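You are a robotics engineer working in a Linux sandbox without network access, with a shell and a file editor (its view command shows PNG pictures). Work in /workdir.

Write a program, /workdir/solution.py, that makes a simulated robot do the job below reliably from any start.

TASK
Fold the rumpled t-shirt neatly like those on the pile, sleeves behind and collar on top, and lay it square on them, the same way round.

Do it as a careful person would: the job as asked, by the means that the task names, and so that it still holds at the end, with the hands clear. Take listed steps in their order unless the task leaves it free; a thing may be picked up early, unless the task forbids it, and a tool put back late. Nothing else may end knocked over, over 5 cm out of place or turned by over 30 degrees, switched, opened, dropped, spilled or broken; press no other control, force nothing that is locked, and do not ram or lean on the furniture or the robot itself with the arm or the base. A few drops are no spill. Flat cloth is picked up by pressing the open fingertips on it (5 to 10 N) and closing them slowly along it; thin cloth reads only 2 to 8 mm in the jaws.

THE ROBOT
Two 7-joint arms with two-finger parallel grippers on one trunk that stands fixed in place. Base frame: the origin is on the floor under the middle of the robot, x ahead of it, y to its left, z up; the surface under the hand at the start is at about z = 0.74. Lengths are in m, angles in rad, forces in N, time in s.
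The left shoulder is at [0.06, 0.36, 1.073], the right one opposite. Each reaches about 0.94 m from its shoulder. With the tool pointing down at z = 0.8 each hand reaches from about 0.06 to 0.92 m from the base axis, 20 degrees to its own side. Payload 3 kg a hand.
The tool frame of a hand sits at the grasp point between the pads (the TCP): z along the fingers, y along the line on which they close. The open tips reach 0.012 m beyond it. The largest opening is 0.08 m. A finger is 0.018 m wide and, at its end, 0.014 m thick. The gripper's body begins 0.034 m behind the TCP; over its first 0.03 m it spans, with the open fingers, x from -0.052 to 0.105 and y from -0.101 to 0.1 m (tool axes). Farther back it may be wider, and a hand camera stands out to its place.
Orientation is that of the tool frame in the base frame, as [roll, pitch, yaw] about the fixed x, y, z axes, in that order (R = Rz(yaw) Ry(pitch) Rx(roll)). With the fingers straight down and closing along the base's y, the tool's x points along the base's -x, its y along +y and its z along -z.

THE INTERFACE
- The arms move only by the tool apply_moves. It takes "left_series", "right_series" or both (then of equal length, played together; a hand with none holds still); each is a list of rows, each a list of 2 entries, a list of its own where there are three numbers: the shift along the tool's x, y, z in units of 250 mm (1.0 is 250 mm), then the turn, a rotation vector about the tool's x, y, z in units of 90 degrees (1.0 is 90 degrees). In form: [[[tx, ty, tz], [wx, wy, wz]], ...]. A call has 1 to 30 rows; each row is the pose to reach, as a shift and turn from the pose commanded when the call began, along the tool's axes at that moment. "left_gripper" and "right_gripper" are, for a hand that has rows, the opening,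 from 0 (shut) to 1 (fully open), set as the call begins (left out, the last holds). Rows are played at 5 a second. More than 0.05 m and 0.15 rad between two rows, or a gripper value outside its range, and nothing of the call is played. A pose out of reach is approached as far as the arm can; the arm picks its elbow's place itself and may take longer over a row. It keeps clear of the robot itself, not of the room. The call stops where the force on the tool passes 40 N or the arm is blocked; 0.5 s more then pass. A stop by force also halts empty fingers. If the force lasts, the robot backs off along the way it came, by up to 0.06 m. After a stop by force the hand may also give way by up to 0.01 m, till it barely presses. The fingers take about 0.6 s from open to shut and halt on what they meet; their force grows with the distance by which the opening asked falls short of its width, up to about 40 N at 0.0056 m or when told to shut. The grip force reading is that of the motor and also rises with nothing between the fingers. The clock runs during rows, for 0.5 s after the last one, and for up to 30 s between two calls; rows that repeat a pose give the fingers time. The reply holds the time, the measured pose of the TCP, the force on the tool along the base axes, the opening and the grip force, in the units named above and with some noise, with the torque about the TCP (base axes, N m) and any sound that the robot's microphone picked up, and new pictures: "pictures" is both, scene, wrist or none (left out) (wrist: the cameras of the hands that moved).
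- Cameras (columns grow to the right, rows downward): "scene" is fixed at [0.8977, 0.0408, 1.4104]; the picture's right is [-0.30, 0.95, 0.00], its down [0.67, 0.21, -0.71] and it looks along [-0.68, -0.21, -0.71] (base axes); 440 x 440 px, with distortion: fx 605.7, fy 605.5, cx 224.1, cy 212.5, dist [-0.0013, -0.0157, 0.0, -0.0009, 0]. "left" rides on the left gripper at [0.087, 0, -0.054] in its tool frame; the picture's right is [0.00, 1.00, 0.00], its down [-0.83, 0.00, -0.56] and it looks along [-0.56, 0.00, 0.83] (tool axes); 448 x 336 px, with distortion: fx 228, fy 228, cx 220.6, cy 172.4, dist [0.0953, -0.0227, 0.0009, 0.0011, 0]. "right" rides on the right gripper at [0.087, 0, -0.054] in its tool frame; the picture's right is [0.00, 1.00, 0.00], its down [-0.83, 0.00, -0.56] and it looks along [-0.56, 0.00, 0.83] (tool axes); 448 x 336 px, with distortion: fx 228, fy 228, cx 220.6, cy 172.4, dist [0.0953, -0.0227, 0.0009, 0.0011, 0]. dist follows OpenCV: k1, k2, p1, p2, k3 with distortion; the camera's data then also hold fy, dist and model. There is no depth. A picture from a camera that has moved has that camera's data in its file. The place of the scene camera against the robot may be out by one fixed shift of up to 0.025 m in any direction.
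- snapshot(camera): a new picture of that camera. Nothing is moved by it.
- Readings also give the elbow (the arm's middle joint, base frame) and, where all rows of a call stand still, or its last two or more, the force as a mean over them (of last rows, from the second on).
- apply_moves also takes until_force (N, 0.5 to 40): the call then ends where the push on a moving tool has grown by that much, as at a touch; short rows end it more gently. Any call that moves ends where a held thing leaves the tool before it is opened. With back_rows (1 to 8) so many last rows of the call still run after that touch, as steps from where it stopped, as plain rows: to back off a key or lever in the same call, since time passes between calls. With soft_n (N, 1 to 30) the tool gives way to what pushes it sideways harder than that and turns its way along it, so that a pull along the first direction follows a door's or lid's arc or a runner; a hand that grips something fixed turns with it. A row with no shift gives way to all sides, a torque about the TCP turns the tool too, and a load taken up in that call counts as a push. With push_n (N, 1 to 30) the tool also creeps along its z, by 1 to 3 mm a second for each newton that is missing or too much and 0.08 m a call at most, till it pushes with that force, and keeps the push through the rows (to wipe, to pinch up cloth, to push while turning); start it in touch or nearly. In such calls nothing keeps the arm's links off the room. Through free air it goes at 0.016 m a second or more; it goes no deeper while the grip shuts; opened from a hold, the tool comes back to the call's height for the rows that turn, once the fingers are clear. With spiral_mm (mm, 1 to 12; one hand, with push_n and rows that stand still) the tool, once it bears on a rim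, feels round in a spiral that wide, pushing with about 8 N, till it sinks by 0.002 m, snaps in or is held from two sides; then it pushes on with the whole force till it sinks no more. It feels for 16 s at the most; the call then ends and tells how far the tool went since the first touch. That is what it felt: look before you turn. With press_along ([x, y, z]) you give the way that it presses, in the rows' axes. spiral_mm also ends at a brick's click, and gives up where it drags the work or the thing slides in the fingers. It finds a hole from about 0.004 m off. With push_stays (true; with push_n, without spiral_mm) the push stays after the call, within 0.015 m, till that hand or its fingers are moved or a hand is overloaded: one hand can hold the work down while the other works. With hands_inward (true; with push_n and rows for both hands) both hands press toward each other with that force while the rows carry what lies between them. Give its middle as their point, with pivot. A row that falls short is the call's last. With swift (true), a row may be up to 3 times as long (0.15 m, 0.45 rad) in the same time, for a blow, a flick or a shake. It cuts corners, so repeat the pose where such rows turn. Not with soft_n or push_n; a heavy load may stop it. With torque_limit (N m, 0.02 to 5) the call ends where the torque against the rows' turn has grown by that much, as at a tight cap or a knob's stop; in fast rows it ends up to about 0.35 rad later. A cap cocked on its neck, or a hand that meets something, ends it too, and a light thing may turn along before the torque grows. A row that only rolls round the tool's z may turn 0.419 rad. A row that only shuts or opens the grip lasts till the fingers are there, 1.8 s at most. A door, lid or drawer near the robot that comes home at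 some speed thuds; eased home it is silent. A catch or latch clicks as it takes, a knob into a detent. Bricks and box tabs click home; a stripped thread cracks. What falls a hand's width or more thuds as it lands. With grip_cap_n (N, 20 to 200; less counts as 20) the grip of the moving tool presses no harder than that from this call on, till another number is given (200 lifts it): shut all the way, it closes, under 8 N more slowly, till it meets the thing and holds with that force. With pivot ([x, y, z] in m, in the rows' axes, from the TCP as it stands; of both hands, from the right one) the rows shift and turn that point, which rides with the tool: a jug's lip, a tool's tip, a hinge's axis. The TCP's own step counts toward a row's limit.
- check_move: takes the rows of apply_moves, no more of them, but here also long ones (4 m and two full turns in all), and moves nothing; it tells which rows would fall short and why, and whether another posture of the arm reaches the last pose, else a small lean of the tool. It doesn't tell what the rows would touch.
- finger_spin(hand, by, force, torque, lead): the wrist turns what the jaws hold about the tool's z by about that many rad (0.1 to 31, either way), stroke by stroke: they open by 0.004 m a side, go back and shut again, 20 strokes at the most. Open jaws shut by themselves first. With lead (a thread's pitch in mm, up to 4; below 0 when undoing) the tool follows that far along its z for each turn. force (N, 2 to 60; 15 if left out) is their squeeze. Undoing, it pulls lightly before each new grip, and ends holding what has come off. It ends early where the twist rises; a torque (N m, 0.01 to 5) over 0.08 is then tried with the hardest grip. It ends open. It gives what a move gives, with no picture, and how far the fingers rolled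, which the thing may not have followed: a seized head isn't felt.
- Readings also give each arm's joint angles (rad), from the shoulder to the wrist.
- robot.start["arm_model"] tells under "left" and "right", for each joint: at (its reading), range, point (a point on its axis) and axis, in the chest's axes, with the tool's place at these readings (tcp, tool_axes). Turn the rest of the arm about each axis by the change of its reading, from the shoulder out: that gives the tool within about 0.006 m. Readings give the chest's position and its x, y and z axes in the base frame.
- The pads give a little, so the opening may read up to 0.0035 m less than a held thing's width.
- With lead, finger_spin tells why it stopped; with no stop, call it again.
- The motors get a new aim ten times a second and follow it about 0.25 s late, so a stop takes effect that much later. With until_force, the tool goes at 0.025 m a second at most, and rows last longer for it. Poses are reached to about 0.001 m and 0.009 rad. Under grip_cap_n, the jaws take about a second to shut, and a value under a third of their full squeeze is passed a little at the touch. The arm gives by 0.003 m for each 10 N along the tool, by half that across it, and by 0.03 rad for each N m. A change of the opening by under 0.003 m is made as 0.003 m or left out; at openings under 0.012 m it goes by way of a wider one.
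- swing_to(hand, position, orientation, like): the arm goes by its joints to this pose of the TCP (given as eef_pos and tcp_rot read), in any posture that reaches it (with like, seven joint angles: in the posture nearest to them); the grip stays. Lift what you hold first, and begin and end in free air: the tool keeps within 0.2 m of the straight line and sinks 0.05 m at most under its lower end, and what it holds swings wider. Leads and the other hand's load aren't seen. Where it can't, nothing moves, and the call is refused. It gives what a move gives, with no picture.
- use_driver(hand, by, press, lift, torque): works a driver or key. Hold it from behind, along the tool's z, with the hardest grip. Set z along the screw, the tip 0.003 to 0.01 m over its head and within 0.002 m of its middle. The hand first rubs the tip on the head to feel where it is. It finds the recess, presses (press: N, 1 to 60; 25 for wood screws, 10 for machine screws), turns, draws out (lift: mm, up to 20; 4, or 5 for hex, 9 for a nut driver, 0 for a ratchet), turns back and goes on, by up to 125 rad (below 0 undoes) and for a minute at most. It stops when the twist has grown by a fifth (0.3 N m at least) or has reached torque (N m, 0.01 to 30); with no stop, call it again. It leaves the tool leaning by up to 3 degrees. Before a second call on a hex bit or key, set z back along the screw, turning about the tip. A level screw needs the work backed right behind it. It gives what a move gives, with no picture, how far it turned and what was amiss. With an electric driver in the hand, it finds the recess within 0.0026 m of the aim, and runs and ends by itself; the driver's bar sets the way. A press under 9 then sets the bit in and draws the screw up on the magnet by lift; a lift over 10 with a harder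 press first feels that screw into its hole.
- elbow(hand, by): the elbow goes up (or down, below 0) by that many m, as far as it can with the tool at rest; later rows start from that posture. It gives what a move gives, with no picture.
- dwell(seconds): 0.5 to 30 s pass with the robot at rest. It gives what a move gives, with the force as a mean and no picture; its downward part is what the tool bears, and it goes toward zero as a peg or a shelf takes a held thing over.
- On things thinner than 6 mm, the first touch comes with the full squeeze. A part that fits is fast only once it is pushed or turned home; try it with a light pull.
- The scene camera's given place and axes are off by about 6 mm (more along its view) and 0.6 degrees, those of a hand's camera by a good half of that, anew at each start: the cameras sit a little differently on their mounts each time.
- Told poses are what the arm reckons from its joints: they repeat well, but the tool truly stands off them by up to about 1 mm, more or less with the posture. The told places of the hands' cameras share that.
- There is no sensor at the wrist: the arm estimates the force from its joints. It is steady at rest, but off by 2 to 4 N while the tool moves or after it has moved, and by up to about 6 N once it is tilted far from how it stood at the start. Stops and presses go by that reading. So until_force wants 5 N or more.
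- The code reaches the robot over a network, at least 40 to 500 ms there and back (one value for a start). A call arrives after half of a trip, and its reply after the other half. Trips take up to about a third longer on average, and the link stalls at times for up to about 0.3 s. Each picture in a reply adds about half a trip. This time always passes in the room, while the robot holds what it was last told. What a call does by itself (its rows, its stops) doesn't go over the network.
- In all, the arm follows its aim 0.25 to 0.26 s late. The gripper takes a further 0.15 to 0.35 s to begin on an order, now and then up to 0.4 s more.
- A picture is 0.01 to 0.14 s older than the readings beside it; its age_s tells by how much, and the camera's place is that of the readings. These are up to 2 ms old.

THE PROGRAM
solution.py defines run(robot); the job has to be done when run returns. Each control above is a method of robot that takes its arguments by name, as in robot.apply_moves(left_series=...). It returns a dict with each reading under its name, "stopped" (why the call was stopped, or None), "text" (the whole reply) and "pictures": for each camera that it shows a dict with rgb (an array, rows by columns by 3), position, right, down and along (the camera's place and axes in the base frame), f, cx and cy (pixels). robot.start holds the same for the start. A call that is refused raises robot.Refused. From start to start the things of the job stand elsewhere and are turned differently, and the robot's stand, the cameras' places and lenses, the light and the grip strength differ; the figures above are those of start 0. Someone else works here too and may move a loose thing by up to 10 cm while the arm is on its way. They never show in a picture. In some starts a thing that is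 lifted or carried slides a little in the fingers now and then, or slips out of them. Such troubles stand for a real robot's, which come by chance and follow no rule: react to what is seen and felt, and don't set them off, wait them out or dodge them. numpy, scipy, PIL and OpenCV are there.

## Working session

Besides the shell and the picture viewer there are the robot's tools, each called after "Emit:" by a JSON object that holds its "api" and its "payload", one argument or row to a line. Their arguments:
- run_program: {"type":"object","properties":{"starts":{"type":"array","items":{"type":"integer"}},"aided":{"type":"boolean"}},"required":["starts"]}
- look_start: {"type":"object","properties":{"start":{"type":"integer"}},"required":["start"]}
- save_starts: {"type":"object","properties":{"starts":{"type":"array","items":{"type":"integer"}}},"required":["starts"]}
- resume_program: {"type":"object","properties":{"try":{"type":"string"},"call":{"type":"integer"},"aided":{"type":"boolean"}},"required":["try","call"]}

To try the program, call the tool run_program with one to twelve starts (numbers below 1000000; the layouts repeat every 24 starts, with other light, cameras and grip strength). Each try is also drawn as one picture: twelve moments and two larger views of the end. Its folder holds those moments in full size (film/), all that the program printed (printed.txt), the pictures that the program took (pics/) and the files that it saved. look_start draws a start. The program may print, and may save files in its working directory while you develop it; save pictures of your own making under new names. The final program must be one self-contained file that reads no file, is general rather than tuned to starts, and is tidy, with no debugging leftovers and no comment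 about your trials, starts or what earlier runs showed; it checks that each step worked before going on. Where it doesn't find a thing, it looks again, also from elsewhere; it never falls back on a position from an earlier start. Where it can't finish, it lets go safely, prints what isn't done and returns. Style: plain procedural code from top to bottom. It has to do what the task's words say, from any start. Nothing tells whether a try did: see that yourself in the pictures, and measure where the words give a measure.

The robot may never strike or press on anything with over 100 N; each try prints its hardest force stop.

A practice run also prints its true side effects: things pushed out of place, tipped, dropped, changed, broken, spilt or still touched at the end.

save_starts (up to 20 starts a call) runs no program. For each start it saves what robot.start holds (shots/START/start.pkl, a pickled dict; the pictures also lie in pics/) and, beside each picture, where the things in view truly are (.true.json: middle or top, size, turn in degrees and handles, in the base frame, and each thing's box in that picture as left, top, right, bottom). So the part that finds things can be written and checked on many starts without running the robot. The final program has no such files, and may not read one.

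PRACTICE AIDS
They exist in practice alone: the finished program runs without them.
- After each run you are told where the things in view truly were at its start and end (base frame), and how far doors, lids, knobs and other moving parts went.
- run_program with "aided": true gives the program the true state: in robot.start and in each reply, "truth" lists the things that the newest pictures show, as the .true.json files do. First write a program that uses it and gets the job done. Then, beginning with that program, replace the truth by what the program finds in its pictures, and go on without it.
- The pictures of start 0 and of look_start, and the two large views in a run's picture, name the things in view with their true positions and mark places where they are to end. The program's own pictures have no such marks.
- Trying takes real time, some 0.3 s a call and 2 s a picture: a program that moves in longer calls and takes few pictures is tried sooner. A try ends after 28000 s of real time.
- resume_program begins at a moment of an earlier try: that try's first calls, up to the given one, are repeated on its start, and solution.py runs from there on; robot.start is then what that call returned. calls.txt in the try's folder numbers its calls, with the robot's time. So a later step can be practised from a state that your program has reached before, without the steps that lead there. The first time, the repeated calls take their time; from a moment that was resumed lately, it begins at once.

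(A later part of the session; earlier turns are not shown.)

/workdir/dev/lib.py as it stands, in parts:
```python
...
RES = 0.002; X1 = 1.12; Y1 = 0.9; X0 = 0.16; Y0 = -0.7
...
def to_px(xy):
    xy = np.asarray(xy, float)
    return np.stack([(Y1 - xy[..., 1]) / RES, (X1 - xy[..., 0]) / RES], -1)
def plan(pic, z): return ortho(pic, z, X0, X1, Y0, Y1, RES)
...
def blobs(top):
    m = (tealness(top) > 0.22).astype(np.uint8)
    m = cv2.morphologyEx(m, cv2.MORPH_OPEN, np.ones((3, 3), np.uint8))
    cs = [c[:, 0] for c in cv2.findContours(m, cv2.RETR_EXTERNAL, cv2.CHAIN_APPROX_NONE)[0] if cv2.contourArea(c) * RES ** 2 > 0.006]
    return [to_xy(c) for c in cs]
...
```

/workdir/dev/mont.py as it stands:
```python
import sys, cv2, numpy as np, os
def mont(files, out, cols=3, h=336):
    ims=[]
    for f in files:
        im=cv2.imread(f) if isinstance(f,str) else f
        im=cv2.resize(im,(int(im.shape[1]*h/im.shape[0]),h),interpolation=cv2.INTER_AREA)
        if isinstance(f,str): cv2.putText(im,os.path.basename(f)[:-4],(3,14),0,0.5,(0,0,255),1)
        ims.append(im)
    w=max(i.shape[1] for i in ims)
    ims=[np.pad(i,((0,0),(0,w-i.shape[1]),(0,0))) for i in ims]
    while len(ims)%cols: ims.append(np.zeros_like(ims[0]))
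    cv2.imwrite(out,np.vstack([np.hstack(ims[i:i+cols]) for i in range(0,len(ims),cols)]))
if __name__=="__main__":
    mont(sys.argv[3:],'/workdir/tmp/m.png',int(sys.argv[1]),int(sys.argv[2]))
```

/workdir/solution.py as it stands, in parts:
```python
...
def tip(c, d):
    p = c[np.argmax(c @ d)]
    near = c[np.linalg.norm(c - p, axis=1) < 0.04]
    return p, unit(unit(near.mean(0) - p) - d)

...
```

View /workdir/tmp/m.png

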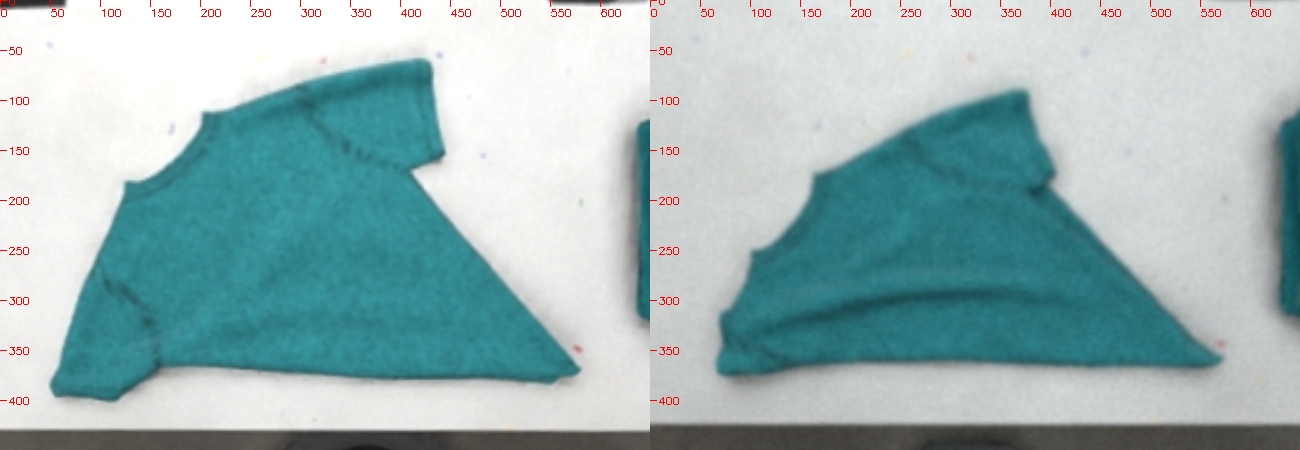

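```bash
cd /workdir; cat > dev/fit.py <<'EOF'

HALF = np.array([[0, 0.014], [0.028, 0.011], [0.052, 0.0], [0.095, 0.019], [0.141, 0.040], [0.2, 0.072], [0.251, 0.108], [0.203, 0.189], [0.168, 0.181], [0.164, 0.442], [0, 0.442]])
PATTERN = np.vstack([HALF, HALF[-2:0:-1] * [-1, 1]])

def resample(poly, step=0.005, span=2):
    """evenly spaced points of a closed outline and their outward normals"""
    q = np.vstack([poly, poly[:1]])
    s = np.r_[0, np.cumsum(np.linalg.norm(np.diff(q, axis=0), axis=1))]
    t = np.arange(0, s[-1] - step / 2, step)
    p = np.column_stack([np.interp(t, s, q[:, 0]), np.interp(t, s, q[:, 1])])
    d = np.roll(p, -span, 0) - np.roll(p, span, 0)
    n = np.column_stack([d[:, 1], -d[:, 0]]) / np.maximum(np.linalg.norm(d, axis=1, keepdims=True), 1e-9)
    return p, n * np.sign(np.sum(q[:-1, 0] * q[1:, 1] - q[1:, 0] * q[:-1, 1]))

def rot2(a): return np.array([[np.cos(a), -np.sin(a)], [np.sin(a), np.cos(a)]])
def place(fit, uv): return np.asarray(uv, float) @ rot2(fit[2]).T + fit[:2]

def match(fit, tp, tn, cp, cn):
    P, N = place(fit, tp), tn @ rot2(fit[2]).T
    D = np.linalg.norm(P[:, None] - cp[None], axis=2) + 0.05 * (N @ cn.T < 0.75)
    j = D.argmin(1)
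    return P, N, j, D[np.arange(len(P)), j]

def refine(fit, tp, tn, cp, cn, scales=(0.02, 0.015, 0.01, 0.01, 0.007, 0.007)):
    fit = np.array(fit, float)
    for s in scales:
        P, N, j, d = match(fit, tp, tn, cp, cn)
        w = np.exp(-0.5 * (d / s) ** 2)
        c = (P * w[:, None]).sum(0) / max(w.sum(), 1e-9)
        A = np.column_stack([N, N[:, 1] * (P - c)[:, 0] - N[:, 0] * (P - c)[:, 1]])
        x = np.linalg.solve((A.T * w) @ A + np.diag([0.3, 0.3, 0.003]), (A.T * w) @ np.sum((cp[j] - P) * N, 1))
        fit[:2] = rot2(x[2]) @ (fit[:2] - c) + c + x[:2]; fit[2] += x[2]
    return fit

def raster(poly):
    m = np.zeros((int(round((X1 - X0) / RES)), int(round((Y1 - Y0) / RES))), np.uint8)
    return cv2.fillPoly(m, [np.round(to_px(poly) * 8).astype(np.int32)], 1, shift=3) > 0

def fit_pattern(c):
    """pose (x, y, angle) of the flat pattern that explains most of the outline"""
    tp, tn = resample(PATTERN); cp, cn = resample(c)
    weight = np.where(tp[:, 1] < 0.2, 1.0, 0.6)
    cloth = raster(c); mid = np.array([0, 0.2]); seeds = []
    for a in np.radians(np.arange(0, 360, 6)):
        i, j = np.nonzero(tn @ rot2(a).T @ cn.T > 0.97)
        t = cp[j] - (tp[i] - mid) @ rot2(a).T - cp.mean(0)
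        H = np.histogram2d(t[:, 0], t[:, 1], 75, [[-0.3, 0.3]] * 2, weights=weight[i])[0]
        H = cv2.GaussianBlur(H, (0, 0), 1.0)
        k = np.array(np.unravel_index(H.argmax(), H.shape))
        seeds.append((H.max(), [*(cp.mean(0) + (k + 0.5) * 0.008 - 0.3 - rot2(a) @ mid), a]))
    best = None
    for _, f in sorted(seeds, key=lambda s: -s[0])[:16]:
        f = refine(f, tp, tn, cp, cn)
        d = match(f, tp, tn, cp, cn)[3]
        m = raster(place(f, PATTERN))
        outside = (cloth & ~m).sum() / cloth.sum()
        score = np.sum(weight * np.exp(-0.5 * (d / 0.008) ** 2)) / weight.sum() - 0.5 * outside
        if best is None or score > best["score"]:
            best = dict(fit=f, score=score, outside=outside, cover=(cloth & m).sum() / m.sum(), uv=tp, off=d)
    return best
EOF
cat > dev/t1.py <<'EOF'
import sys; sys.path.insert(0,'dev')
exec(open('dev/lib.py').read()+open('dev/fit.py').read())
from mont import mont
ims=[]
for s in [0,2,6,14,18,22]:
  for t in ['d','b1']:
    d=pickle.load(open(f'runs/007_start{s}/{t}.pkl','rb'))
    top=plan(d['pic'],0.745).copy()
    c=max(blobs(top),key=len); t0=time.time(); F=fit_pattern(c)
    print(s,t,round(time.time()-t0,2),{k:round(F[k],2) for k in ('score','outside','cover')})
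    for p,o in zip(to_px(place(F['fit'],F['uv'])).astype(int),F['off']): cv2.circle(top,tuple(p),1,(255,255,0) if o<0.008 else (255,0,0),-1)
    u=to_px(c.mean(0)).astype(int); top=np.pad(top,((200,200),(200,200),(0,0)))
    ims.append(np.ascontiguousarray(top[u[1]+200-110:u[1]+200+130,u[0]+40:u[0]+360,::-1]))
mont(ims,'tmp/m.png',4,240)
EOF
python3 dev/t1.py
```

```text
0 d 0.34 {'score': np.float64(0.33), 'outside': np.float64(0.02), 'cover': np.float64(0.49)}
0 b1 0.32 {'score': np.float64(0.32), 'outside': np.float64(0.05), 'cover': np.float64(0.35)}
2 d 0.33 {'score': np.float64(0.29), 'outside': np.float64(0.02), 'cover': np.float64(0.48)}
2 b1 0.27 {'score': np.float64(0.23), 'outside': np.float64(0.1), 'cover': np.float64(0.29)}
6 d 0.36 {'score': np.float64(0.2), 'outside': np.float64(0.05), 'cover': np.float64(0.19)}
6 b1 0.29 {'score': np.float64(0.21), 'outside': np.float64(0.11), 'cover': np.float64(0.33)}
14 d 0.33 {'score': np.float64(0.2), 'outside': np.float64(0.05), 'cover': np.float64(0.21)}
14 b1 0.25 {'score': np.float64(0.21), 'outside': np.float64(0.04), 'cover': np.float64(0.32)}
18 d 0.31 {'score': np.float64(0.45), 'outside': np.float64(0.03), 'cover': np.float64(0.5)}
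18 b1 0.28 {'score': np.float64(0.21), 'outside': np.float64(0.14), 'cover': np.float64(0.29)}
22 d 0.4 {'score': np.float64(0.62), 'outside': np.float64(0.0), 'cover': np.float64(0.66)}
22 b1 0.3 {'score': np.float64(0.23), 'outside': np.float64(0.01), 'cover': np.float64(0.34)}
```

View /workdir/tmp/m.png

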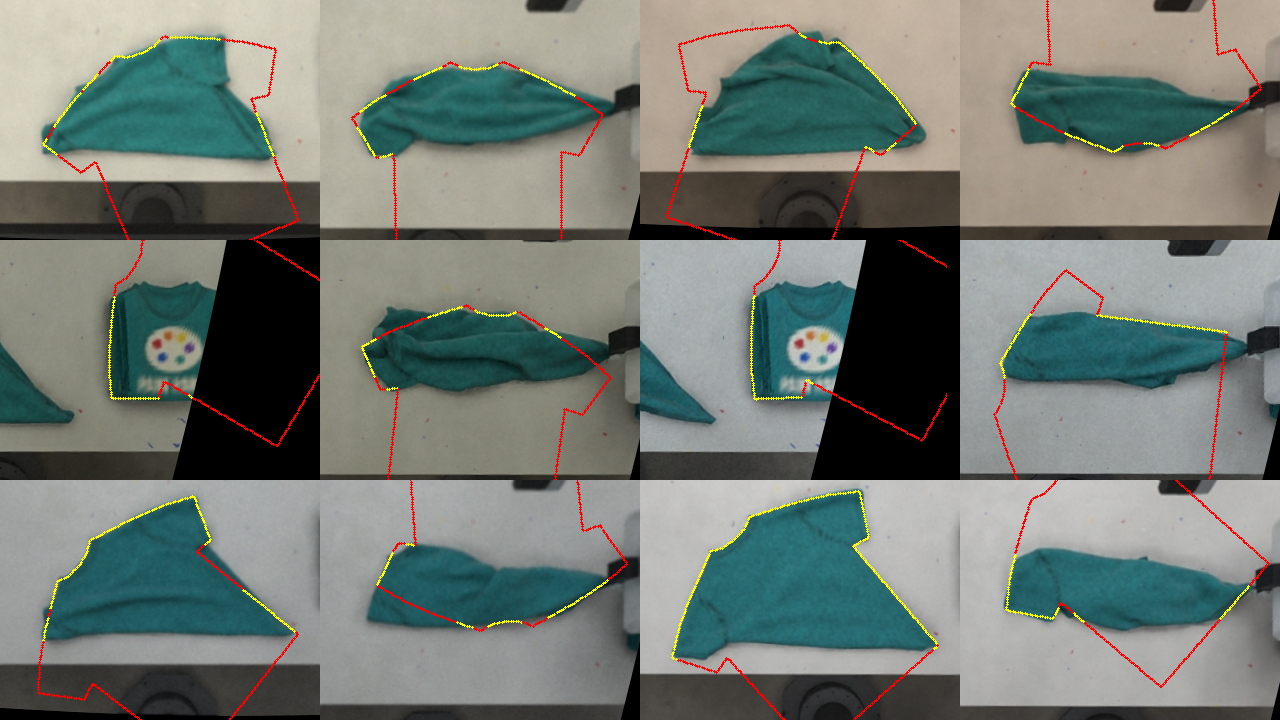

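```bash
cd /workdir; cat > dev/p1_motion.py <<'EOF'
import cv2
import numpy as np
from scipy.spatial.transform import Rotation as Rot

HANDS = ("left", "right")
SIDE = {"left": 1.0, "right": -1.0}
OTHER = {"left": "right", "right": "left"}
DOWN = np.diag([-1.0, 1.0, -1.0])
TIP = 0.012                    # the fingertips reach this far beyond the TCP
S = {}                         # the robot, its newest readings, and what is known of the room


class Trouble(Exception):
    """A step did not work."""


# ---------------------------------------------------------------- arms
# A pose is [x, y, z, yaw, lean about x, lean about y] (m, degrees); all angles 0 is fingers down, camera towards the robot.

def unit(v):
    return np.asarray(v, float) / max(np.linalg.norm(v), 1e-9)


def heading(v):
    return float(np.degrees(np.arctan2(v[1], v[0])))


def along(angle):
    return np.array([np.cos(np.radians(angle)), np.sin(np.radians(angle))])


def wrap(angle):
    return (angle + 180) % 360 - 180


def pose(xy, z, yaw, lean=(0, 0)):
    return np.array([xy[0], xy[1], z, yaw, lean[0], lean[1]], float)


def axes(q):
    return (Rot.from_rotvec([q[4], q[5], 0], degrees=True) * Rot.from_euler("z", q[3], degrees=True)).as_matrix() @ DOWN


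def shoulder(hand):
    return np.array([0.06, 0.36 * SIDE[hand], 1.073])


def easy_yaw(hand, xy):
    """The yaw in the middle of the last joint's range."""
    return heading(np.asarray(xy[:2]) - shoulder(hand)[:2]) - 45 * SIDE[hand]


def stretch_of(hand, q):
    """Distance from shoulder to wrist; the arm manages 0.215 to 0.719 m."""
    z = axes(q)[:, 2]
    c = q[:3] - 0.207 * z - shoulder(hand)
    return np.hypot(c @ z, np.linalg.norm(c - (c @ z) * z) - 0.088)


def reachable(hand, q, about=None):
    """The pose, leant (about the given axis, if any) no more than the arm needs to get there."""
    out = unit(q[:2] - shoulder(hand)[:2])
    way = np.array([out[1], -out[0]])
    if about is not None:
        way = about * np.sign(about @ way + 1e-9)
    q = q.copy()
    for _ in range(70):
        gap = stretch_of(hand, q)
        if 0.235 < gap < 0.70:
            break
        q[4:] += way if gap > 0.5 else -way
    return q


def measured(hand):
    p = np.array(S["now"][hand + "_eef_pos"], float)
    R = Rot.from_euler("xyz", S["now"][hand + "_tcp_rot"]).as_matrix()
    lean = unit(np.cross([0, 0, -1], R[:, 2])) * np.degrees(np.arccos(np.clip(-R[2, 2], -1, 1)))
    yaw = heading(Rot.from_rotvec(-lean, degrees=True).apply(-R[:, 0]))
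    middle = easy_yaw(hand, p)
    return pose(p, p[2], middle + wrap(yaw - middle), lean)


def at(hand):
    return S["aim"][hand].copy()


def raised(q, dz):
    return q + [0, 0, dz, 0, 0, 0]


def turn_between(a, b):
    return Rot.from_matrix(axes(a).T @ axes(b)).as_rotvec()


def play(rows, grip=None, **options):
    """Plays rows of poses, one list for each hand; False if the arms were stopped or fell short."""
    for i in range(0, len(next(iter(rows.values()))), 30):
        call = dict(options)
        for hand, path in rows.items():
            base = at(hand)
            call[hand + "_series"] = [[(axes(base).T @ (q - base)[:3] / 0.25).tolist(),
                                       (turn_between(base, q) / (np.pi / 2)).tolist()] for q in path[i:i + 30]]
            if grip and hand in grip and i == 0:
                call[hand + "_gripper"] = float(grip[hand])
        S["now"] = S["robot"].apply_moves(**call)
        arrived = not S["now"]["stopped"]
        for hand, path in rows.items():
            want, got = path[i:i + 30][-1], measured(hand)
            miss, twist = np.linalg.norm((want - got)[:3]), np.linalg.norm(turn_between(want, got))
            S["aim"][hand] = want if miss < 0.007 and twist < 0.04 and not S["now"]["stopped"] and "push_n" not in options else got
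            arrived &= miss < 0.025 and twist < 0.2
        note(rows, i, arrived, options)  #DEV
        if not arrived:
            return False
    return True


def go(goals, grip=None, step=0.045, wait=0, hold=0, **options):
    """Moves the hands in step through their way points; wait and hold are rows at rest before and after."""
    goals = {hand: np.atleast_2d(g) for hand, g in goals.items()}
    legs = max(len(g) for g in goals.values())
    rows = {hand: [at(hand)] * (wait + 1) for hand in goals}
    for k in range(legs):
        ends = {hand: (rows[hand][-1], g[min(k, len(g) - 1)]) for hand, g in goals.items()}
        ends = {hand: (a, reachable(hand, b)) for hand, (a, b) in ends.items()}
        n = max(max(np.linalg.norm((b - a)[:3]) / step, np.linalg.norm((b - a)[3:]) / 8.2) for a, b in ends.values())
        for n in range(max(1, int(np.ceil(n))), 400):
            leg = {hand: [a] + [reachable(hand, a + (b - a) * j / n) for j in range(1, n + 1)] for hand, (a, b) in ends.items()}
            if all(np.linalg.norm(turn_between(a, b)) < 0.147 for path in leg.values() for a, b in zip(path, path[1:])):
                break
        for hand in goals:
            rows[hand] += leg[hand][1:]
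    return play({hand: path[1:] + path[-1:] * hold for hand, path in rows.items()}, grip, **options)


def move(goals, **options):
    if not go(goals, **options):
        raise Trouble(S["now"]["stopped"] or "an arm fell short")


def parked(hand):
    return pose([0.36, 0.44 * SIDE[hand]], S["table"] + 0.40, -45 * SIDE[hand])


def holds(hand):
    return 0.0008 < S["now"][hand + "_width"] < 0.02


def touch_down(hand, highest):
    """Lowers the fingertips till they meet something no higher than that."""
    for _ in range(4):
        q = at(hand)
        q[2] = S["table"] + TIP - 0.008
        go({hand: q}, step=0.005, until_force=5)
        if at(hand)[2] - TIP < highest:
            return

EOF
cat > dev/p2_vision.py <<'EOF'

# ---------------------------------------------------------------- pictures
# Pictures are redrawn as maps of a level plane: up is +x, left is +y.

RES, X0, X1, Y0, Y1 = 0.002, 0.12, 1.16, -0.80, 0.90
MAP = (round((X1 - X0) / RES), round((Y1 - Y0) / RES))


def to_xy(px):
    px = np.asarray(px, float)
    return np.stack([X1 - px[..., 1] * RES, Y1 - px[..., 0] * RES], -1)


def to_px(xy):
    xy = np.asarray(xy, float)
    return np.stack([(Y1 - xy[..., 1]) / RES, (X1 - xy[..., 0]) / RES], -1)


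GRID = to_xy(np.stack(np.meshgrid(np.arange(MAP[1]), np.arange(MAP[0])), -1))


def map_of(pic, z):
    d = np.dstack([GRID, np.full(MAP, z)]) - pic["position"]
    depth = np.maximum(d @ pic["along"], 1e-6)
    x, y = d @ pic["right"] / depth, d @ pic["down"] / depth
    k1, k2, p1, p2, k3 = pic["dist"]
    r2 = np.minimum(x * x + y * y, 3.0)
    gain = 1 + k1 * r2 + k2 * r2 ** 2 + k3 * r2 ** 3
    u = (x * gain + 2 * p1 * x * y + p2 * (r2 + 2 * x * x)) * pic["f"] + pic["cx"]
    v = (y * gain + 2 * p2 * x * y + p1 * (r2 + 2 * y * y)) * pic["fy"] + pic["cy"]
    u[r2 > 2.2] = -10
    return cv2.remap(pic["rgb"], u.astype(np.float32), v.astype(np.float32), cv2.INTER_LINEAR)


def raster(outline):
    return cv2.fillPoly(np.zeros(MAP, np.uint8), [np.round(to_px(outline) * 8).astype(np.int32)], 1, shift=3) > 0


def area_of(outline):
    return cv2.contourArea(outline.astype(np.float32))


def dyed(rgb):
    """Where the picture has the shirts' colour."""
    f = cv2.GaussianBlur(rgb.astype(np.float32), (0, 0), 0.8)
    return (f[..., 1] + f[..., 2] - 2 * f[..., 0]) / (f.sum(-1) + 15) > 0.24


def outlines(mask):
    mask = cv2.morphologyEx(mask.astype(np.uint8), cv2.MORPH_OPEN, np.ones((3, 3), np.uint8))
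    found = [to_xy(c[:, 0]) for c in cv2.findContours(mask, cv2.RETR_EXTERNAL, cv2.CHAIN_APPROX_NONE)[0]]
    return sorted((c for c in found if area_of(c) > 0.006), key=area_of, reverse=True)


def view_pose(xy, height, slant):
    """The pose from which a hand's camera, at that height and slanting forward so far, has xy in its middle."""
    q = pose([0, 0], 0, 0, (0, 34 - slant))
    q[:3] = np.array([xy[0] - height * np.tan(np.radians(slant)), xy[1], S["table"] + height]) - axes(q) @ [0.087, 0, -0.054]
    return q


def picture(hand, tag=""):
    reply = S["robot"].snapshot(camera=hand)
    keep(reply, hand, tag)  #DEV
    return reply["pictures"][hand]


# ---------------------------------------------------------------- the shirt's pattern
# (u, v) are across the shirt from its middle, and down it from the tips of the collar.

HALF = np.array([[0, 0.014], [0.028, 0.011], [0.052, 0.0], [0.095, 0.019], [0.141, 0.040], [0.2, 0.072],
                 [0.251, 0.108], [0.203, 0.189], [0.168, 0.181], [0.164, 0.442], [0, 0.442]])
PATTERN = np.vstack([HALF, HALF[-2:0:-1] * [-1, 1]])
LENGTH = HALF[-1, 1]


def resample(outline, step=0.005):
    """Evenly spaced points of a closed outline, and their outward normals."""
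    q = np.vstack([outline, outline[:1]])
    s = np.r_[0, np.cumsum(np.linalg.norm(np.diff(q, axis=0), axis=1))]
    t = np.arange(0, s[-1] - step / 2, step)
    p = np.column_stack([np.interp(t, s, q[:, 0]), np.interp(t, s, q[:, 1])])
    d = np.roll(p, -2, 0) - np.roll(p, 2, 0)
    n = np.column_stack([d[:, 1], -d[:, 0]]) / np.maximum(np.linalg.norm(d, axis=1, keepdims=True), 1e-9)
    return p, n * np.sign(np.sum(q[:-1, 0] * q[1:, 1] - q[1:, 0] * q[:-1, 1]))


EDGE, NORMAL = resample(PATTERN)


def rot2(angle):
    c, s = along(angle)
    return np.array([[c, -s], [s, c]])


def place(frame, uv):
    """Pattern to base; a frame is [x, y of the collar, heading in which the collar points]; +u is then to the left."""
    return np.asarray(uv, float) @ rot2(frame[2] + 90).T + frame[:2]


def unplace(frame, xy):
    return (np.asarray(xy, float) - frame[:2]) @ rot2(frame[2] + 90)


def match(frame, edge, normal, points, normals):
    P, N = place(frame, edge), normal @ rot2(frame[2] + 90).T
    D = np.linalg.norm(P[:, None] - points[None], axis=2) + 0.05 * (N @ normals.T < 0.75)
    return P, N, points[D.argmin(1)], D.min(1)


def refine(frame, edge, normal, points, normals):
    frame = np.array(frame, float)
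    for scale in (0.02, 0.015, 0.01, 0.01, 0.007, 0.007):
        P, N, Q, d = match(frame, edge, normal, points, normals)
        w = np.exp(-0.5 * (d / scale) ** 2) + 1e-9
        c = w @ P / w.sum()
        A = np.column_stack([N, N[:, 1] * (P - c)[:, 0] - N[:, 0] * (P - c)[:, 1]])
        x = np.linalg.solve((A.T * w) @ A + np.diag([0.3, 0.3, 0.003]), (A.T * w) @ np.sum((Q - P) * N, 1))
        frame[:2] = rot2(np.degrees(x[2])) @ (frame[:2] - c) + c + x[:2]
        frame[2] = wrap(frame[2] + np.degrees(x[2]))
    return frame


def fit_pattern(outline):
    """Lays the flat pattern where it explains most of the outline."""
    points, normals = resample(outline)
    weight = np.where(EDGE[:, 1] < 0.2, 1.0, 0.6)
    cloth, middle, seeds, best = raster(outline), outline.mean(0), [], None
    for angle in range(0, 360, 6):
        R = rot2(angle + 90)
        i, j = np.nonzero(NORMAL @ R.T @ normals.T > 0.97)
        t = points[j] - (EDGE[i] - [0, 0.2]) @ R.T - middle
        votes = cv2.GaussianBlur(np.histogram2d(t[:, 0], t[:, 1], 75, [[-0.3, 0.3]] * 2, weights=weight[i])[0], (0, 0), 1.0)
        peak = (np.array(np.unravel_index(votes.argmax(), votes.shape)) + 0.5) * 0.008 - 0.3
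        seeds.append((votes.max(), [*(middle + peak - R @ [0, 0.2]), angle]))
    for _, frame in sorted(seeds, reverse=True)[:16]:
        frame = refine(frame, EDGE, NORMAL, points, normals)
        off = match(frame, EDGE, NORMAL, points, normals)[3]
        flat = raster(place(frame, PATTERN))
        outside = (cloth & ~flat).sum() / cloth.sum()
        score = weight @ np.exp(-0.5 * (off / 0.008) ** 2) / weight.sum() - 0.5 * outside
        if best is None or score > best["score"]:
            best = dict(frame=frame, score=score, outside=outside, cover=(cloth & flat).sum() / flat.sum(), off=off)
    return best

EOF
cat > dev/p3_steps.py <<'EOF'

# ---------------------------------------------------------------- looking round

def pile_shape(pic, z):
    """Middle, collar heading, width and length of the pile's outline at that height, and the middle of its print."""
    mask = dyed(map_of(pic, z))
    best = max(outlines(mask), key=lambda c: (raster(c) & ~mask).sum())
    printed = GRID[cv2.erode(raster(best).astype(np.uint8), np.ones((7, 7))).astype(bool) & ~mask].mean(0)
    middle, size, angle = cv2.minAreaRect(best.astype(np.float32))
    angle += 90 * (size[1] > size[0])
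    angle += 180 * (along(angle) @ (printed - middle) > 0)
    return np.array(middle), wrap(angle), min(size), max(size), printed


def survey():
    """Finds the pile, the table's height and edge, and a place to work."""
    move({"right": view_pose([0.58, -0.15], 0.56, 14), "left": parked("left")}, grip={"left": 1, "right": 1}, hold=1)
    first = picture("right", "survey")
    middle, _, _, _, seen = pile_shape(first, S["table"])
    middle += (first["position"][:2] - middle) * 0.1
    move({"right": view_pose(middle, 0.42, 4)}, hold=1)
    second = picture("right", "pile")
    seen2 = pile_shape(second, S["table"])[4]
    a, b = [(p["position"][:2] - s) / (p["position"][2] - S["table"]) for p, s in ((first, seen), (second, seen2))]
    height = (seen2 - seen) @ (a - b) / ((a - b) @ (a - b))
    middle, angle, width, length, _ = pile_shape(second, S["table"] + height - 0.008)
    S["pile"] = dict(middle=middle, angle=angle, width=width, length=length, top=S["table"] + height)
    grey = cv2.GaussianBlur(map_of(first, S["table"]).astype(np.float32).mean(-1), (0, 0), 1.5)
    col, row = to_px(middle + [0, 0.2]).astype(int)
    strip = np.median(grey[row:, col - 40:col + 40], axis=1)
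    S["near"] = X1 - (row + np.argmax(strip < 0.6 * np.median(strip[:60]))) * RES
    y = max(0.0, middle[1] + width / 2 + 0.275)
    S["bench"] = np.array([max(S["near"] + 0.03, 0.37) + LENGTH, y, 0.0])
    log("pile", S["pile"], "near", S["near"], "bench", S["bench"])  #DEV


def pile_frame():
    pile = S["pile"]
    return np.array([*(pile["middle"] + along(pile["angle"]) * pile["length"] / 2), pile["angle"]])


def pile_box(margin):
    w, l = S["pile"]["width"] / 2 + margin, S["pile"]["length"] + margin
    return place(pile_frame(), [[-w, -margin], [w, -margin], [w, l], [-w, l]])


def look(hand, xy, tag="", also=None, height=0.56, slant=14):
    """The shirt's outline on the table, and the share of it that shows the print."""
    goals = {hand: [raised(at(hand), max(0, S["table"] + 0.12 - at(hand)[2])), view_pose(xy, height, slant)]}
    move({**goals, **(also or {})}, grip={hand: 1}, hold=1)
    pic = picture(hand, tag)
    shrink = (pic["position"][2] - S["table"]) / (pic["position"][2] - S["pile"]["top"])
    box = pile_box(0.016)
    hidden = cv2.convexHull(np.vstack([box, pic["position"][:2] + (box - pic["position"][:2]) * shrink]).astype(np.float32))[:, 0]
    mask = dyed(map_of(pic, S["table"] + 0.004)) & ~raster(hidden)
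    found = outlines(mask)
    if not found:
        raise Trouble("the shirt is not in view")
    return found[0], (raster(found[0]) & ~mask).sum() / raster(found[0]).sum()


def look_free(xy, tag=""):
    hand = "left" if xy[1] > -0.05 else "right"
    other = OTHER[hand]
    return look(hand, xy, tag, {other: [raised(at(other), max(0, S["table"] + 0.12 - at(other)[2])), parked(other)]})


# ---------------------------------------------------------------- taking hold

def body(q, margin=0.0):
    """The corners of the gripper body's underside."""
    x0, x1, y = -0.052 - margin, 0.105 + margin, 0.101 + margin
    return np.array([[x0, -y, -0.034], [x1, -y, -0.034], [x1, y, -0.034], [x0, y, -0.034]]) @ axes(q).T + q[:3]


def overlap(a, b):
    return cv2.intersectConvexConvex(a[:, :2].astype(np.float32), b[:, :2].astype(np.float32))[0] > 1e-6


def grasp_pose(hand, xy, closing, turn=0.0, avoid=None):
    """A pose with both fingertips on the table at xy that closes as nearly as can be along that heading."""
    options = []
    for off in range(-180, 180, 10):
        yaw = closing + 90 + off
        yaw = easy_yaw(hand, xy) + wrap(yaw - easy_yaw(hand, xy))
        q = reachable(hand, pose(xy, S["table"] + TIP, yaw), about=along(yaw + 90))
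        lean = np.linalg.norm(q[4:])
        q[:2] -= TIP * axes(q)[:2, 2]
        strain = max(abs(yaw - easy_yaw(hand, xy)), abs(yaw + turn - easy_yaw(hand, xy)))
        cost = min(abs(off), 180 - abs(off)) + 0.8 * lean + 0.1 * strain + 10 * max(0, strain - 135)
        cost += 500 * (body(q)[:, 2].min() < S["table"] + 0.01) + 500 * overlap(body(q, 0.008), pile_box(0.0))
        cost += 500 * (avoid is not None and overlap(body(q, 0.008), body(avoid, 0.008)))
        options.append((cost, q))
    cost, q = min(options, key=lambda o: o[0])
    if cost >= 500:
        log("no grasp pose", hand, xy, cost)  #DEV
    return q


def pinch(poses, opening=0.04, clear=0.012):
    """Presses the open fingertips on the cloth and closes them along it."""
    route = {}
    for hand, q in poses.items():
        above = raised(q, 0.12)
        route[hand] = [above, raised(q, clear)]
    move(route, grip={hand: opening / 0.08 for hand in poses})
    for hand in poses:
        touch_down(hand, S["table"] + clear + 0.002)
    play({hand: [at(hand)] * 2 for hand in poses}, {hand: 0 for hand in poses}, push_n=6)
    shot(poses, "pinch")  #DEV
    if not all(holds(hand) for hand in poses):
        raise Trouble("the fingers caught no cloth")


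def let_go(hands, opening=0.5):
    move({hand: raised(at(hand), 0.10) for hand in hands}, grip={hand: opening for hand in hands}, wait=5)


def tip_of(outline, way, inset=0.015):
    """A spot just inside the outline's farthest point that way, and the heading across that tip."""
    p = outline[np.argmax(outline @ way)]
    inward = unit(unit(outline[np.linalg.norm(outline - p, axis=1) < 0.04].mean(0) - p) - way)
    return p + inset * inward, heading(inward) + 90


# ---------------------------------------------------------------- opening the shirt out

def draw_out(hand):
    """Lifts the held shirt clear and lays it out in a line towards the hand's own side."""
    s, z = SIDE[hand], S["table"]
    x, y = max(0.5, S["near"] + 0.24), S["bench"][1]
    y = min(y, 0.1) if hand == "left" else y
    y = max(y, S["pile"]["middle"][1] + 0.42)
    yaw = -70 * s
    other = OTHER[hand]
    move({hand: [raised(at(hand), 0.15), pose([x, y - 0.08 * s], z + 0.56, yaw), pose([x, y - 0.15 * s], z + 0.50, yaw),
                 pose([x, y + 0.24 * s], z + 0.06, yaw)],
          other: [raised(at(other), max(0, z + 0.12 - at(other)[2])), parked(other)]}, grip={hand: 0})


def pair_poses(middle, z, angle, span, yaws):
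    """Both hands about a middle, the left one at that heading from it."""
    poses = {}
    for hand in HANDS:
        xy = middle + SIDE[hand] * along(angle) * span / 2
        easy = easy_yaw(hand, xy)
        poses[hand] = pose(xy, z, np.clip(yaws[hand] + angle, easy - 135, easy + 135))
    return poses


def lay(end, way, depth, widest):
    """Lifts the shirt by both hands, draws it taut and lays it down trailing, till the hands are at end."""
    left, right = at("left"), at("right")
    middle, angle, span = (left + right)[:2] / 2, heading(left - right), np.linalg.norm((left - right)[:2])
    angle = 90 + wrap(angle - 90)
    yaws = {hand: at(hand)[3] - angle for hand in HANDS}
    start, z = end - way * (depth + 0.06), S["table"] + TIP
    final = 90 + wrap(heading(way) * 2) / 2
    steps = [pair_poses(middle, z + 0.12, angle, span, yaws)]
    steps += [pair_poses(middle + (start - middle) * t, z + 0.12 + (depth - 0.08) * min(1, 1.5 * t), angle + (final - angle) * t, span, yaws)
              for t in (1 / 3, 2 / 3, 1)]
    move({hand: [p[hand] for p in steps] for hand in HANDS}, grip={hand: 0 for hand in HANDS})
    if widest > span:
        go(pair_poses(start, z + depth + 0.04, final, widest, yaws), step=0.005, until_force=5)
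        span = np.linalg.norm((at("left") - at("right"))[:2]) - 0.008
    log("span", span)  #DEV
    steps = [pair_poses(end - way * back, z + up, final, span, yaws) for back, up in ((depth + 0.02, depth), (0.06, 0.05), (0, 0.02))]
    move({hand: [p[hand] for p in steps] for hand in HANDS})
    let_go(HANDS)


def untangle(outline):
    """Takes the shirt by its farthest tip, over and over, till the hands have two far corners; lays it out by them."""
    hand = "left"
    xy, closing = tip_of(outline, unit([0.3, 1]), 0.02)
    pinch({hand: grasp_pose(hand, xy, closing)}, 0.045, 0.03)
    for count in range(5):
        draw_out(hand)
        held, other = at(hand)[:2], OTHER[hand]
        outline, _ = look(other, held - [0, 0.39 * SIDE[hand]], "line")
        far = outline[np.argmax(np.linalg.norm(outline - held, axis=1))]
        xy, closing = tip_of(outline, unit(far - held))
        log("length", np.linalg.norm(far - held))  #DEV
        pinch({other: grasp_pose(other, xy, closing, avoid=at(hand))}, 0.045, 0.02)
        if np.linalg.norm(far - held) > 0.42:
            break
        let_go([hand])
        hand = other
    lay(np.array([max(0.42, S["near"] + 0.06), max(S["bench"][1], S["pile"]["middle"][1] + 0.44)]), along(180), 0.32, 0.56)


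def pinch_pair(spots, turn_to=90, opening=0.04, clear=0.014):
    """spots: (xy, closing heading) for the left hand and for the right."""
    turn = wrap(turn_to - heading(spots[0][0] - spots[1][0]))
    left = grasp_pose("left", *spots[0], turn=turn)
    pinch({"left": left, "right": grasp_pose("right", *spots[1], turn=turn, avoid=left)}, opening, clear)


def open_by_apex(outline):
    """A shirt folded across corner to corner opens when held by its apex and one end."""
    ends = [tip_of(outline, unit([-0.3, s])) for s in (1, -1)]
    apex = tip_of(outline, along(heading(ends[0][0] - ends[1][0]) - 90))
    end = max(ends, key=lambda e: np.linalg.norm(e[0] - apex[0]))
    pinch_pair(sorted([end, apex], key=lambda spot: -spot[0][1]))
    lay(place(S["bench"], [0, 0.10]), along(S["bench"][2]), 0.38, 0.52)


def lay_by_shoulders(outline, fit, face_up):
    u = V["u"]
    v = np.interp(u, *HALF[2:7].T)
    spots = []
    for s in (1, -1):
        edge = outline[np.argmin(np.linalg.norm(outline - place(fit["frame"], [s * u, v]), axis=1))]
        inward = along(fit["frame"][2] + 180 - s * 28)
        spots.append((edge + V["inset"] * inward, heading(inward) + V["close"]))
    spots = sorted(spots, key=lambda spot: -spot[0][1])
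    pinch_pair(spots, opening=V["open"])
    lay(place(S["bench"], [0, v + 0.01]), along(S["bench"][2]), 0.42, 2 * u)


# ---------------------------------------------------------------- folding

def fold_over(poses, targets, rise, land):
    """Carries each pinch in an arc from where it is to its target."""
    route = {}
    for hand, target in targets.items():
        q = at(hand)
        reach = np.linalg.norm(target - q[:2])
        route[hand] = []
        for t in np.linspace(0, np.pi, 7)[1:]:
            share = (1 - np.cos(t)) / 2
            route[hand].append(pose(q[:2] + (target - q[:2]) * share, q[2] + rise * reach * np.sin(t) + land * share, q[3]))
    move(route, grip={hand: 0 for hand in targets}, step=0.03)
    shot(poses, "over")  #DEV
    let_go(list(targets), 0.4)


def fold_side(frame, s):
    line = S["pile"]["width"] / 2 - 0.004
    opening = V["open"]
    cuff, hem = np.array([0.232, 0.117]), np.array([0.164 - V["inset"], 0.425])
    far = "left" if s > 0 or frame[1] > 0.06 else "right"
    near = OTHER[far]
    poses = {far: grasp_pose(far, place(frame, cuff * [s, 1]), frame[2] + 90 + V["close"])}
    poses[near] = grasp_pose(near, place(frame, hem * [s, 1]), frame[2] + 90 + V["close"], avoid=poses[far])
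    pinch(poses, opening)
    targets = {hand: place(frame, [s * (2 * line - uv[0] + opening / 2), uv[1]]) for hand, uv in ((far, cuff), (near, hem))}
    fold_over(poses, targets, 0.35, 0.012)


def fold_half(frame):
    opening = V["open"]
    u, v = 0.068, LENGTH - V["inset"]
    poses = {hand: grasp_pose(hand, place(frame, [SIDE[hand] * u, v]), frame[2]) for hand in HANDS}
    pinch(poses, opening)
    line = S["pile"]["length"] - 0.006
    fold_over(poses, {hand: place(frame, [SIDE[hand] * u, 2 * line - v + opening / 2]) for hand in HANDS}, 0.35, 0.02)


def carry_to_pile(frame, outline):
    uv = unplace(frame, outline)
    u = (uv[:, 0].min() + uv[:, 0].max()) / 2
    v = uv[abs(uv[:, 0] - u) < 0.02, 1].max()
    turn = wrap(S["pile"]["angle"] - frame[2]) - 180 * V["spin"]
    q = grasp_pose("right", place(frame, [u, v - V["inset"]]), frame[2], turn=turn)
    pinch({"right": q}, V["open"] + 0.01, 0.02)
    up = raised(at("right"), 0.30)
    up[:2] += along(frame[2]) * 0.15
    move({"right": [up], "left": parked("left")}, grip={"right": 0}, step=0.03)
    picture("right", "hang"); picture("scene", "hang")  #DEV
    top, pf, yaw = S["pile"]["top"] + TIP, pile_frame(), q[3] + turn
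    L = S["pile"]["length"]
    move({"right": [pose(place(pf, [0, -0.03]), top + 0.26, yaw)]}, hold=2)
    picture("scene", "hang2")  #DEV
    move({"right": [pose(place(pf, [0, 0.0]), top + L - 0.02, yaw), pose(place(pf, [0, L - 0.05]), top + 0.04, yaw),
                    pose(place(pf, [0, L - 0.015]), top + 0.012, yaw)]}, step=0.025)
    picture("right", "down")  #DEV
    let_go(["right"])
    move({"right": view_pose(S["pile"]["middle"], 0.42, 4)}, grip={"right": 1}, hold=1)
    picture("right", "end")


def run(robot):
    S.update(robot=robot, now=robot.start, table=0.74)
    S["aim"] = {hand: measured(hand) for hand in HANDS}
    dev_begin(robot)  #DEV
    survey()
    centre = place(S["bench"], [0, 0.22])
    outline, _ = look("right", S["pile"]["middle"] + [0.06, 0.3], "heap")
    untangle(outline)
    for count in range(4):
        outline, printed = look_free(centre, "laid")
        fit = fit_pattern(outline)
        log("fit", {k: np.round(fit[k], 3) for k in ("frame", "score", "outside", "cover")}, "print", printed)  #DEV
        if fit["score"] > 0.75 and fit["cover"] > 0.93 and count > 1 - (fit["score"] > 0.85):
            break
        if fit["score"] > 0.42 or count > 0:
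            lay_by_shoulders(outline, fit, printed > 0.02)
        else:
            open_by_apex(outline)
    else:
        return
    frame = fit["frame"]
    for s in (-1, 1):
        fold_side(frame, s)
        outline, _ = look_free(centre, "side")
    fold_half(frame)
    outline, _ = look_free(centre + [0.05, 0], "half")
    carry_to_pile(frame, outline)
EOF
cat > dev/p9_dev.py <<'EOF'


import time, pickle
V = {}
def log(*a):
    with open("log.txt", "a") as f: print(*a, file=f)
def dev_begin(robot):
    S["t0"] = time.time(); S["n"] = 0; S["calls"] = 0
    k = int(abs(robot.start["left_eef_pos"][0]) * 1e4)
    key = START_KEYS.get(tuple(np.round(robot.start["left_eef_pos"], 2)), k)
    V.update(VARIANTS[key % len(VARIANTS)]); log("variant", V)
def note(rows, i, arrived, options):
    import inspect
    S["calls"] += 1
    r = S["now"]; who = [f.function for f in inspect.stack()[2:6] if f.function not in ("go", "move", "<module>", "run")][:2]
    s = f"#{S['calls']} {'<'.join(who)} t={r['clock']:.1f}/{time.time()-S['t0']:.0f}"
    for h in rows:
        s += f" | {h[0]} {np.round(measured(h)[:3],3).tolist()} {np.round(measured(h)[3:]).astype(int).tolist()} F{r[h+'_ft_force']} w={r[h+'_width']} g={r[h+'_grasp_force']}"
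    if not arrived and "until_force" not in options:
        s += f" SHORT {r['stopped']} want " + str({h: np.round(p[i:i+30][-1], 3).tolist() for h, p in rows.items()}) + " :: " + r["text"].split("chest axes")[-1].split("\n", 1)[-1][:400]
    elif "until_force" in options: s += " touched" if r["stopped"] else " free"
    log(s)
def keep(reply, cam, tag):
    S["n"] += 1; S["calls"] += 1
    name = f"{S['n']:02d}_{tag}_{cam[0]}"
    pic = reply["pictures"][cam]
    pickle.dump({"pic": pic, "truth": reply.get("truth"), "S": {k: v for k, v in S.items() if k not in ("robot", "now")}}, open(name + ".pkl", "wb"))
    log(f"#{S['calls']} pic", name)
def shot(hands, tag):
    if V.get("shots"):
        for h in hands: picture(h, tag)
EOF
cat > dev/build.py <<'EOF'
import sys, pickle, numpy as np, glob
starts=[int(s) for s in sys.argv[1].split(',')] if len(sys.argv)>1 and sys.argv[1] else []
keys={}
for i,s in enumerate(starts):
    try: keys[tuple(float(x) for x in np.round(pickle.load(open(f'/workdir/shots/{s}/start.pkl','rb'))['left_eef_pos'],2))]=i
    except FileNotFoundError: pass
src=''.join(open(f).read() for f in sorted(glob.glob('/workdir/dev/p[0-9]_*.py')))
src+=f"\nSTART_KEYS = {keys!r}\n"+open('/workdir/dev/variants.py').read()
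open('/workdir/solution.py','w').write(src)
EOF
cat > dev/variants.py <<'EOF'
VARIANTS = [dict(u=u, close=c, open=o, inset=i, spin=1, shots=1) for u, c, o, i in
  [(0.14,0,0.035,0.01),(0.18,0,0.035,0.01),(0.14,90,0.035,0.014),(0.18,90,0.035,0.014),(0.14,0,0.025,0.006),(0.16,0,0.035,0.02)]]
EOF
python3 dev/build.py 0,1,2,3,7,13,14,18,20,23,6,8; cat > dev/t2.py <<'EOF'
exec(open('/workdir/solution.py').read())
S.update(table=0.74)
for s in [0,18,6,8]:
    pic=pickle.load(open(f'/workdir/runs/007_start{s}/a.pkl','rb'))['pic']
    print(s,pile_shape(pic,0.795))
    middle=pile_shape(pic,0.795)[0]
    grey = cv2.GaussianBlur(map_of(pic, S["table"]).astype(np.float32).mean(-1), (0, 0), 1.5)
    col, row = to_px(middle + [0, 0.2]).astype(int)
    strip = np.median(grey[row:, col - 40:col + 40], axis=1)
    print(X1 - (row + np.argmax(strip < 0.6 * np.median(strip[:60]))) * RES)
print(view_pose([0.58,-0.15],0.56,14), view_pose([0.637,-0.39],0.42,4), reachable('right',view_pose([0.637,-0.39],0.42,4)))
S['pile']=dict(middle=np.array([.537,-.192]),angle=0,width=.19,length=.23,top=.803)
t=time.time()
print(grasp_pose('left',np.array([.695,-.05]),90), grasp_pose('right',np.array([.385,.03]),90),grasp_pose('right',np.array([.385,.33]),90), time.time()-t)
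print(place([0.8,0,0],[0.1,0.2]))
EOF
python3 dev/t2.py
```

```text
0 (array([ 0.48199999, -0.43199995]), np.float64(0.0), 0.19199997186660767, 0.21199998259544373, array([ 0.44628884, -0.44114266]))
0.2699999999999999
18 (array([ 0.6291458 , -0.38599697]), np.float64(1.1935093402862549), 0.18975049257278442, 0.219744011759758, array([ 0.59809073, -0.39305563]))
0.4179999999999999
6 (array([ 0.53338629, -0.19493091]), np.float64(1.1691590547561646), 0.17633064091205597, 0.2155061513185501, array([ 0.49743677, -0.19279613]))
0.31799999999999995
8 (array([ 0.43299997, -0.29000002]), np.float64(0.0), 0.18399997055530548, 0.21799996495246887, array([ 0.39386713, -0.29297439]))
0.21599999999999986
[ 0.50366049 -0.15        1.21950085  0.          0.         20.        ] [ 0.65597495 -0.39        1.06973463  0.          0.         30.        ] [ 0.65597495 -0.39        1.06973463  0.          0.         30.        ]
[ 6.95e-01 -5.00e-02  7.52e-01 -1.50e+02  0.00e+00  0.00e+00] [3.85e-01 3.00e-02 7.52e-01 1.80e+02 0.00e+00 0.00e+00] [  0.385   0.33    0.752 180.      0.      0.   ] 0.015948057174682617
[0.6 0.1]
```

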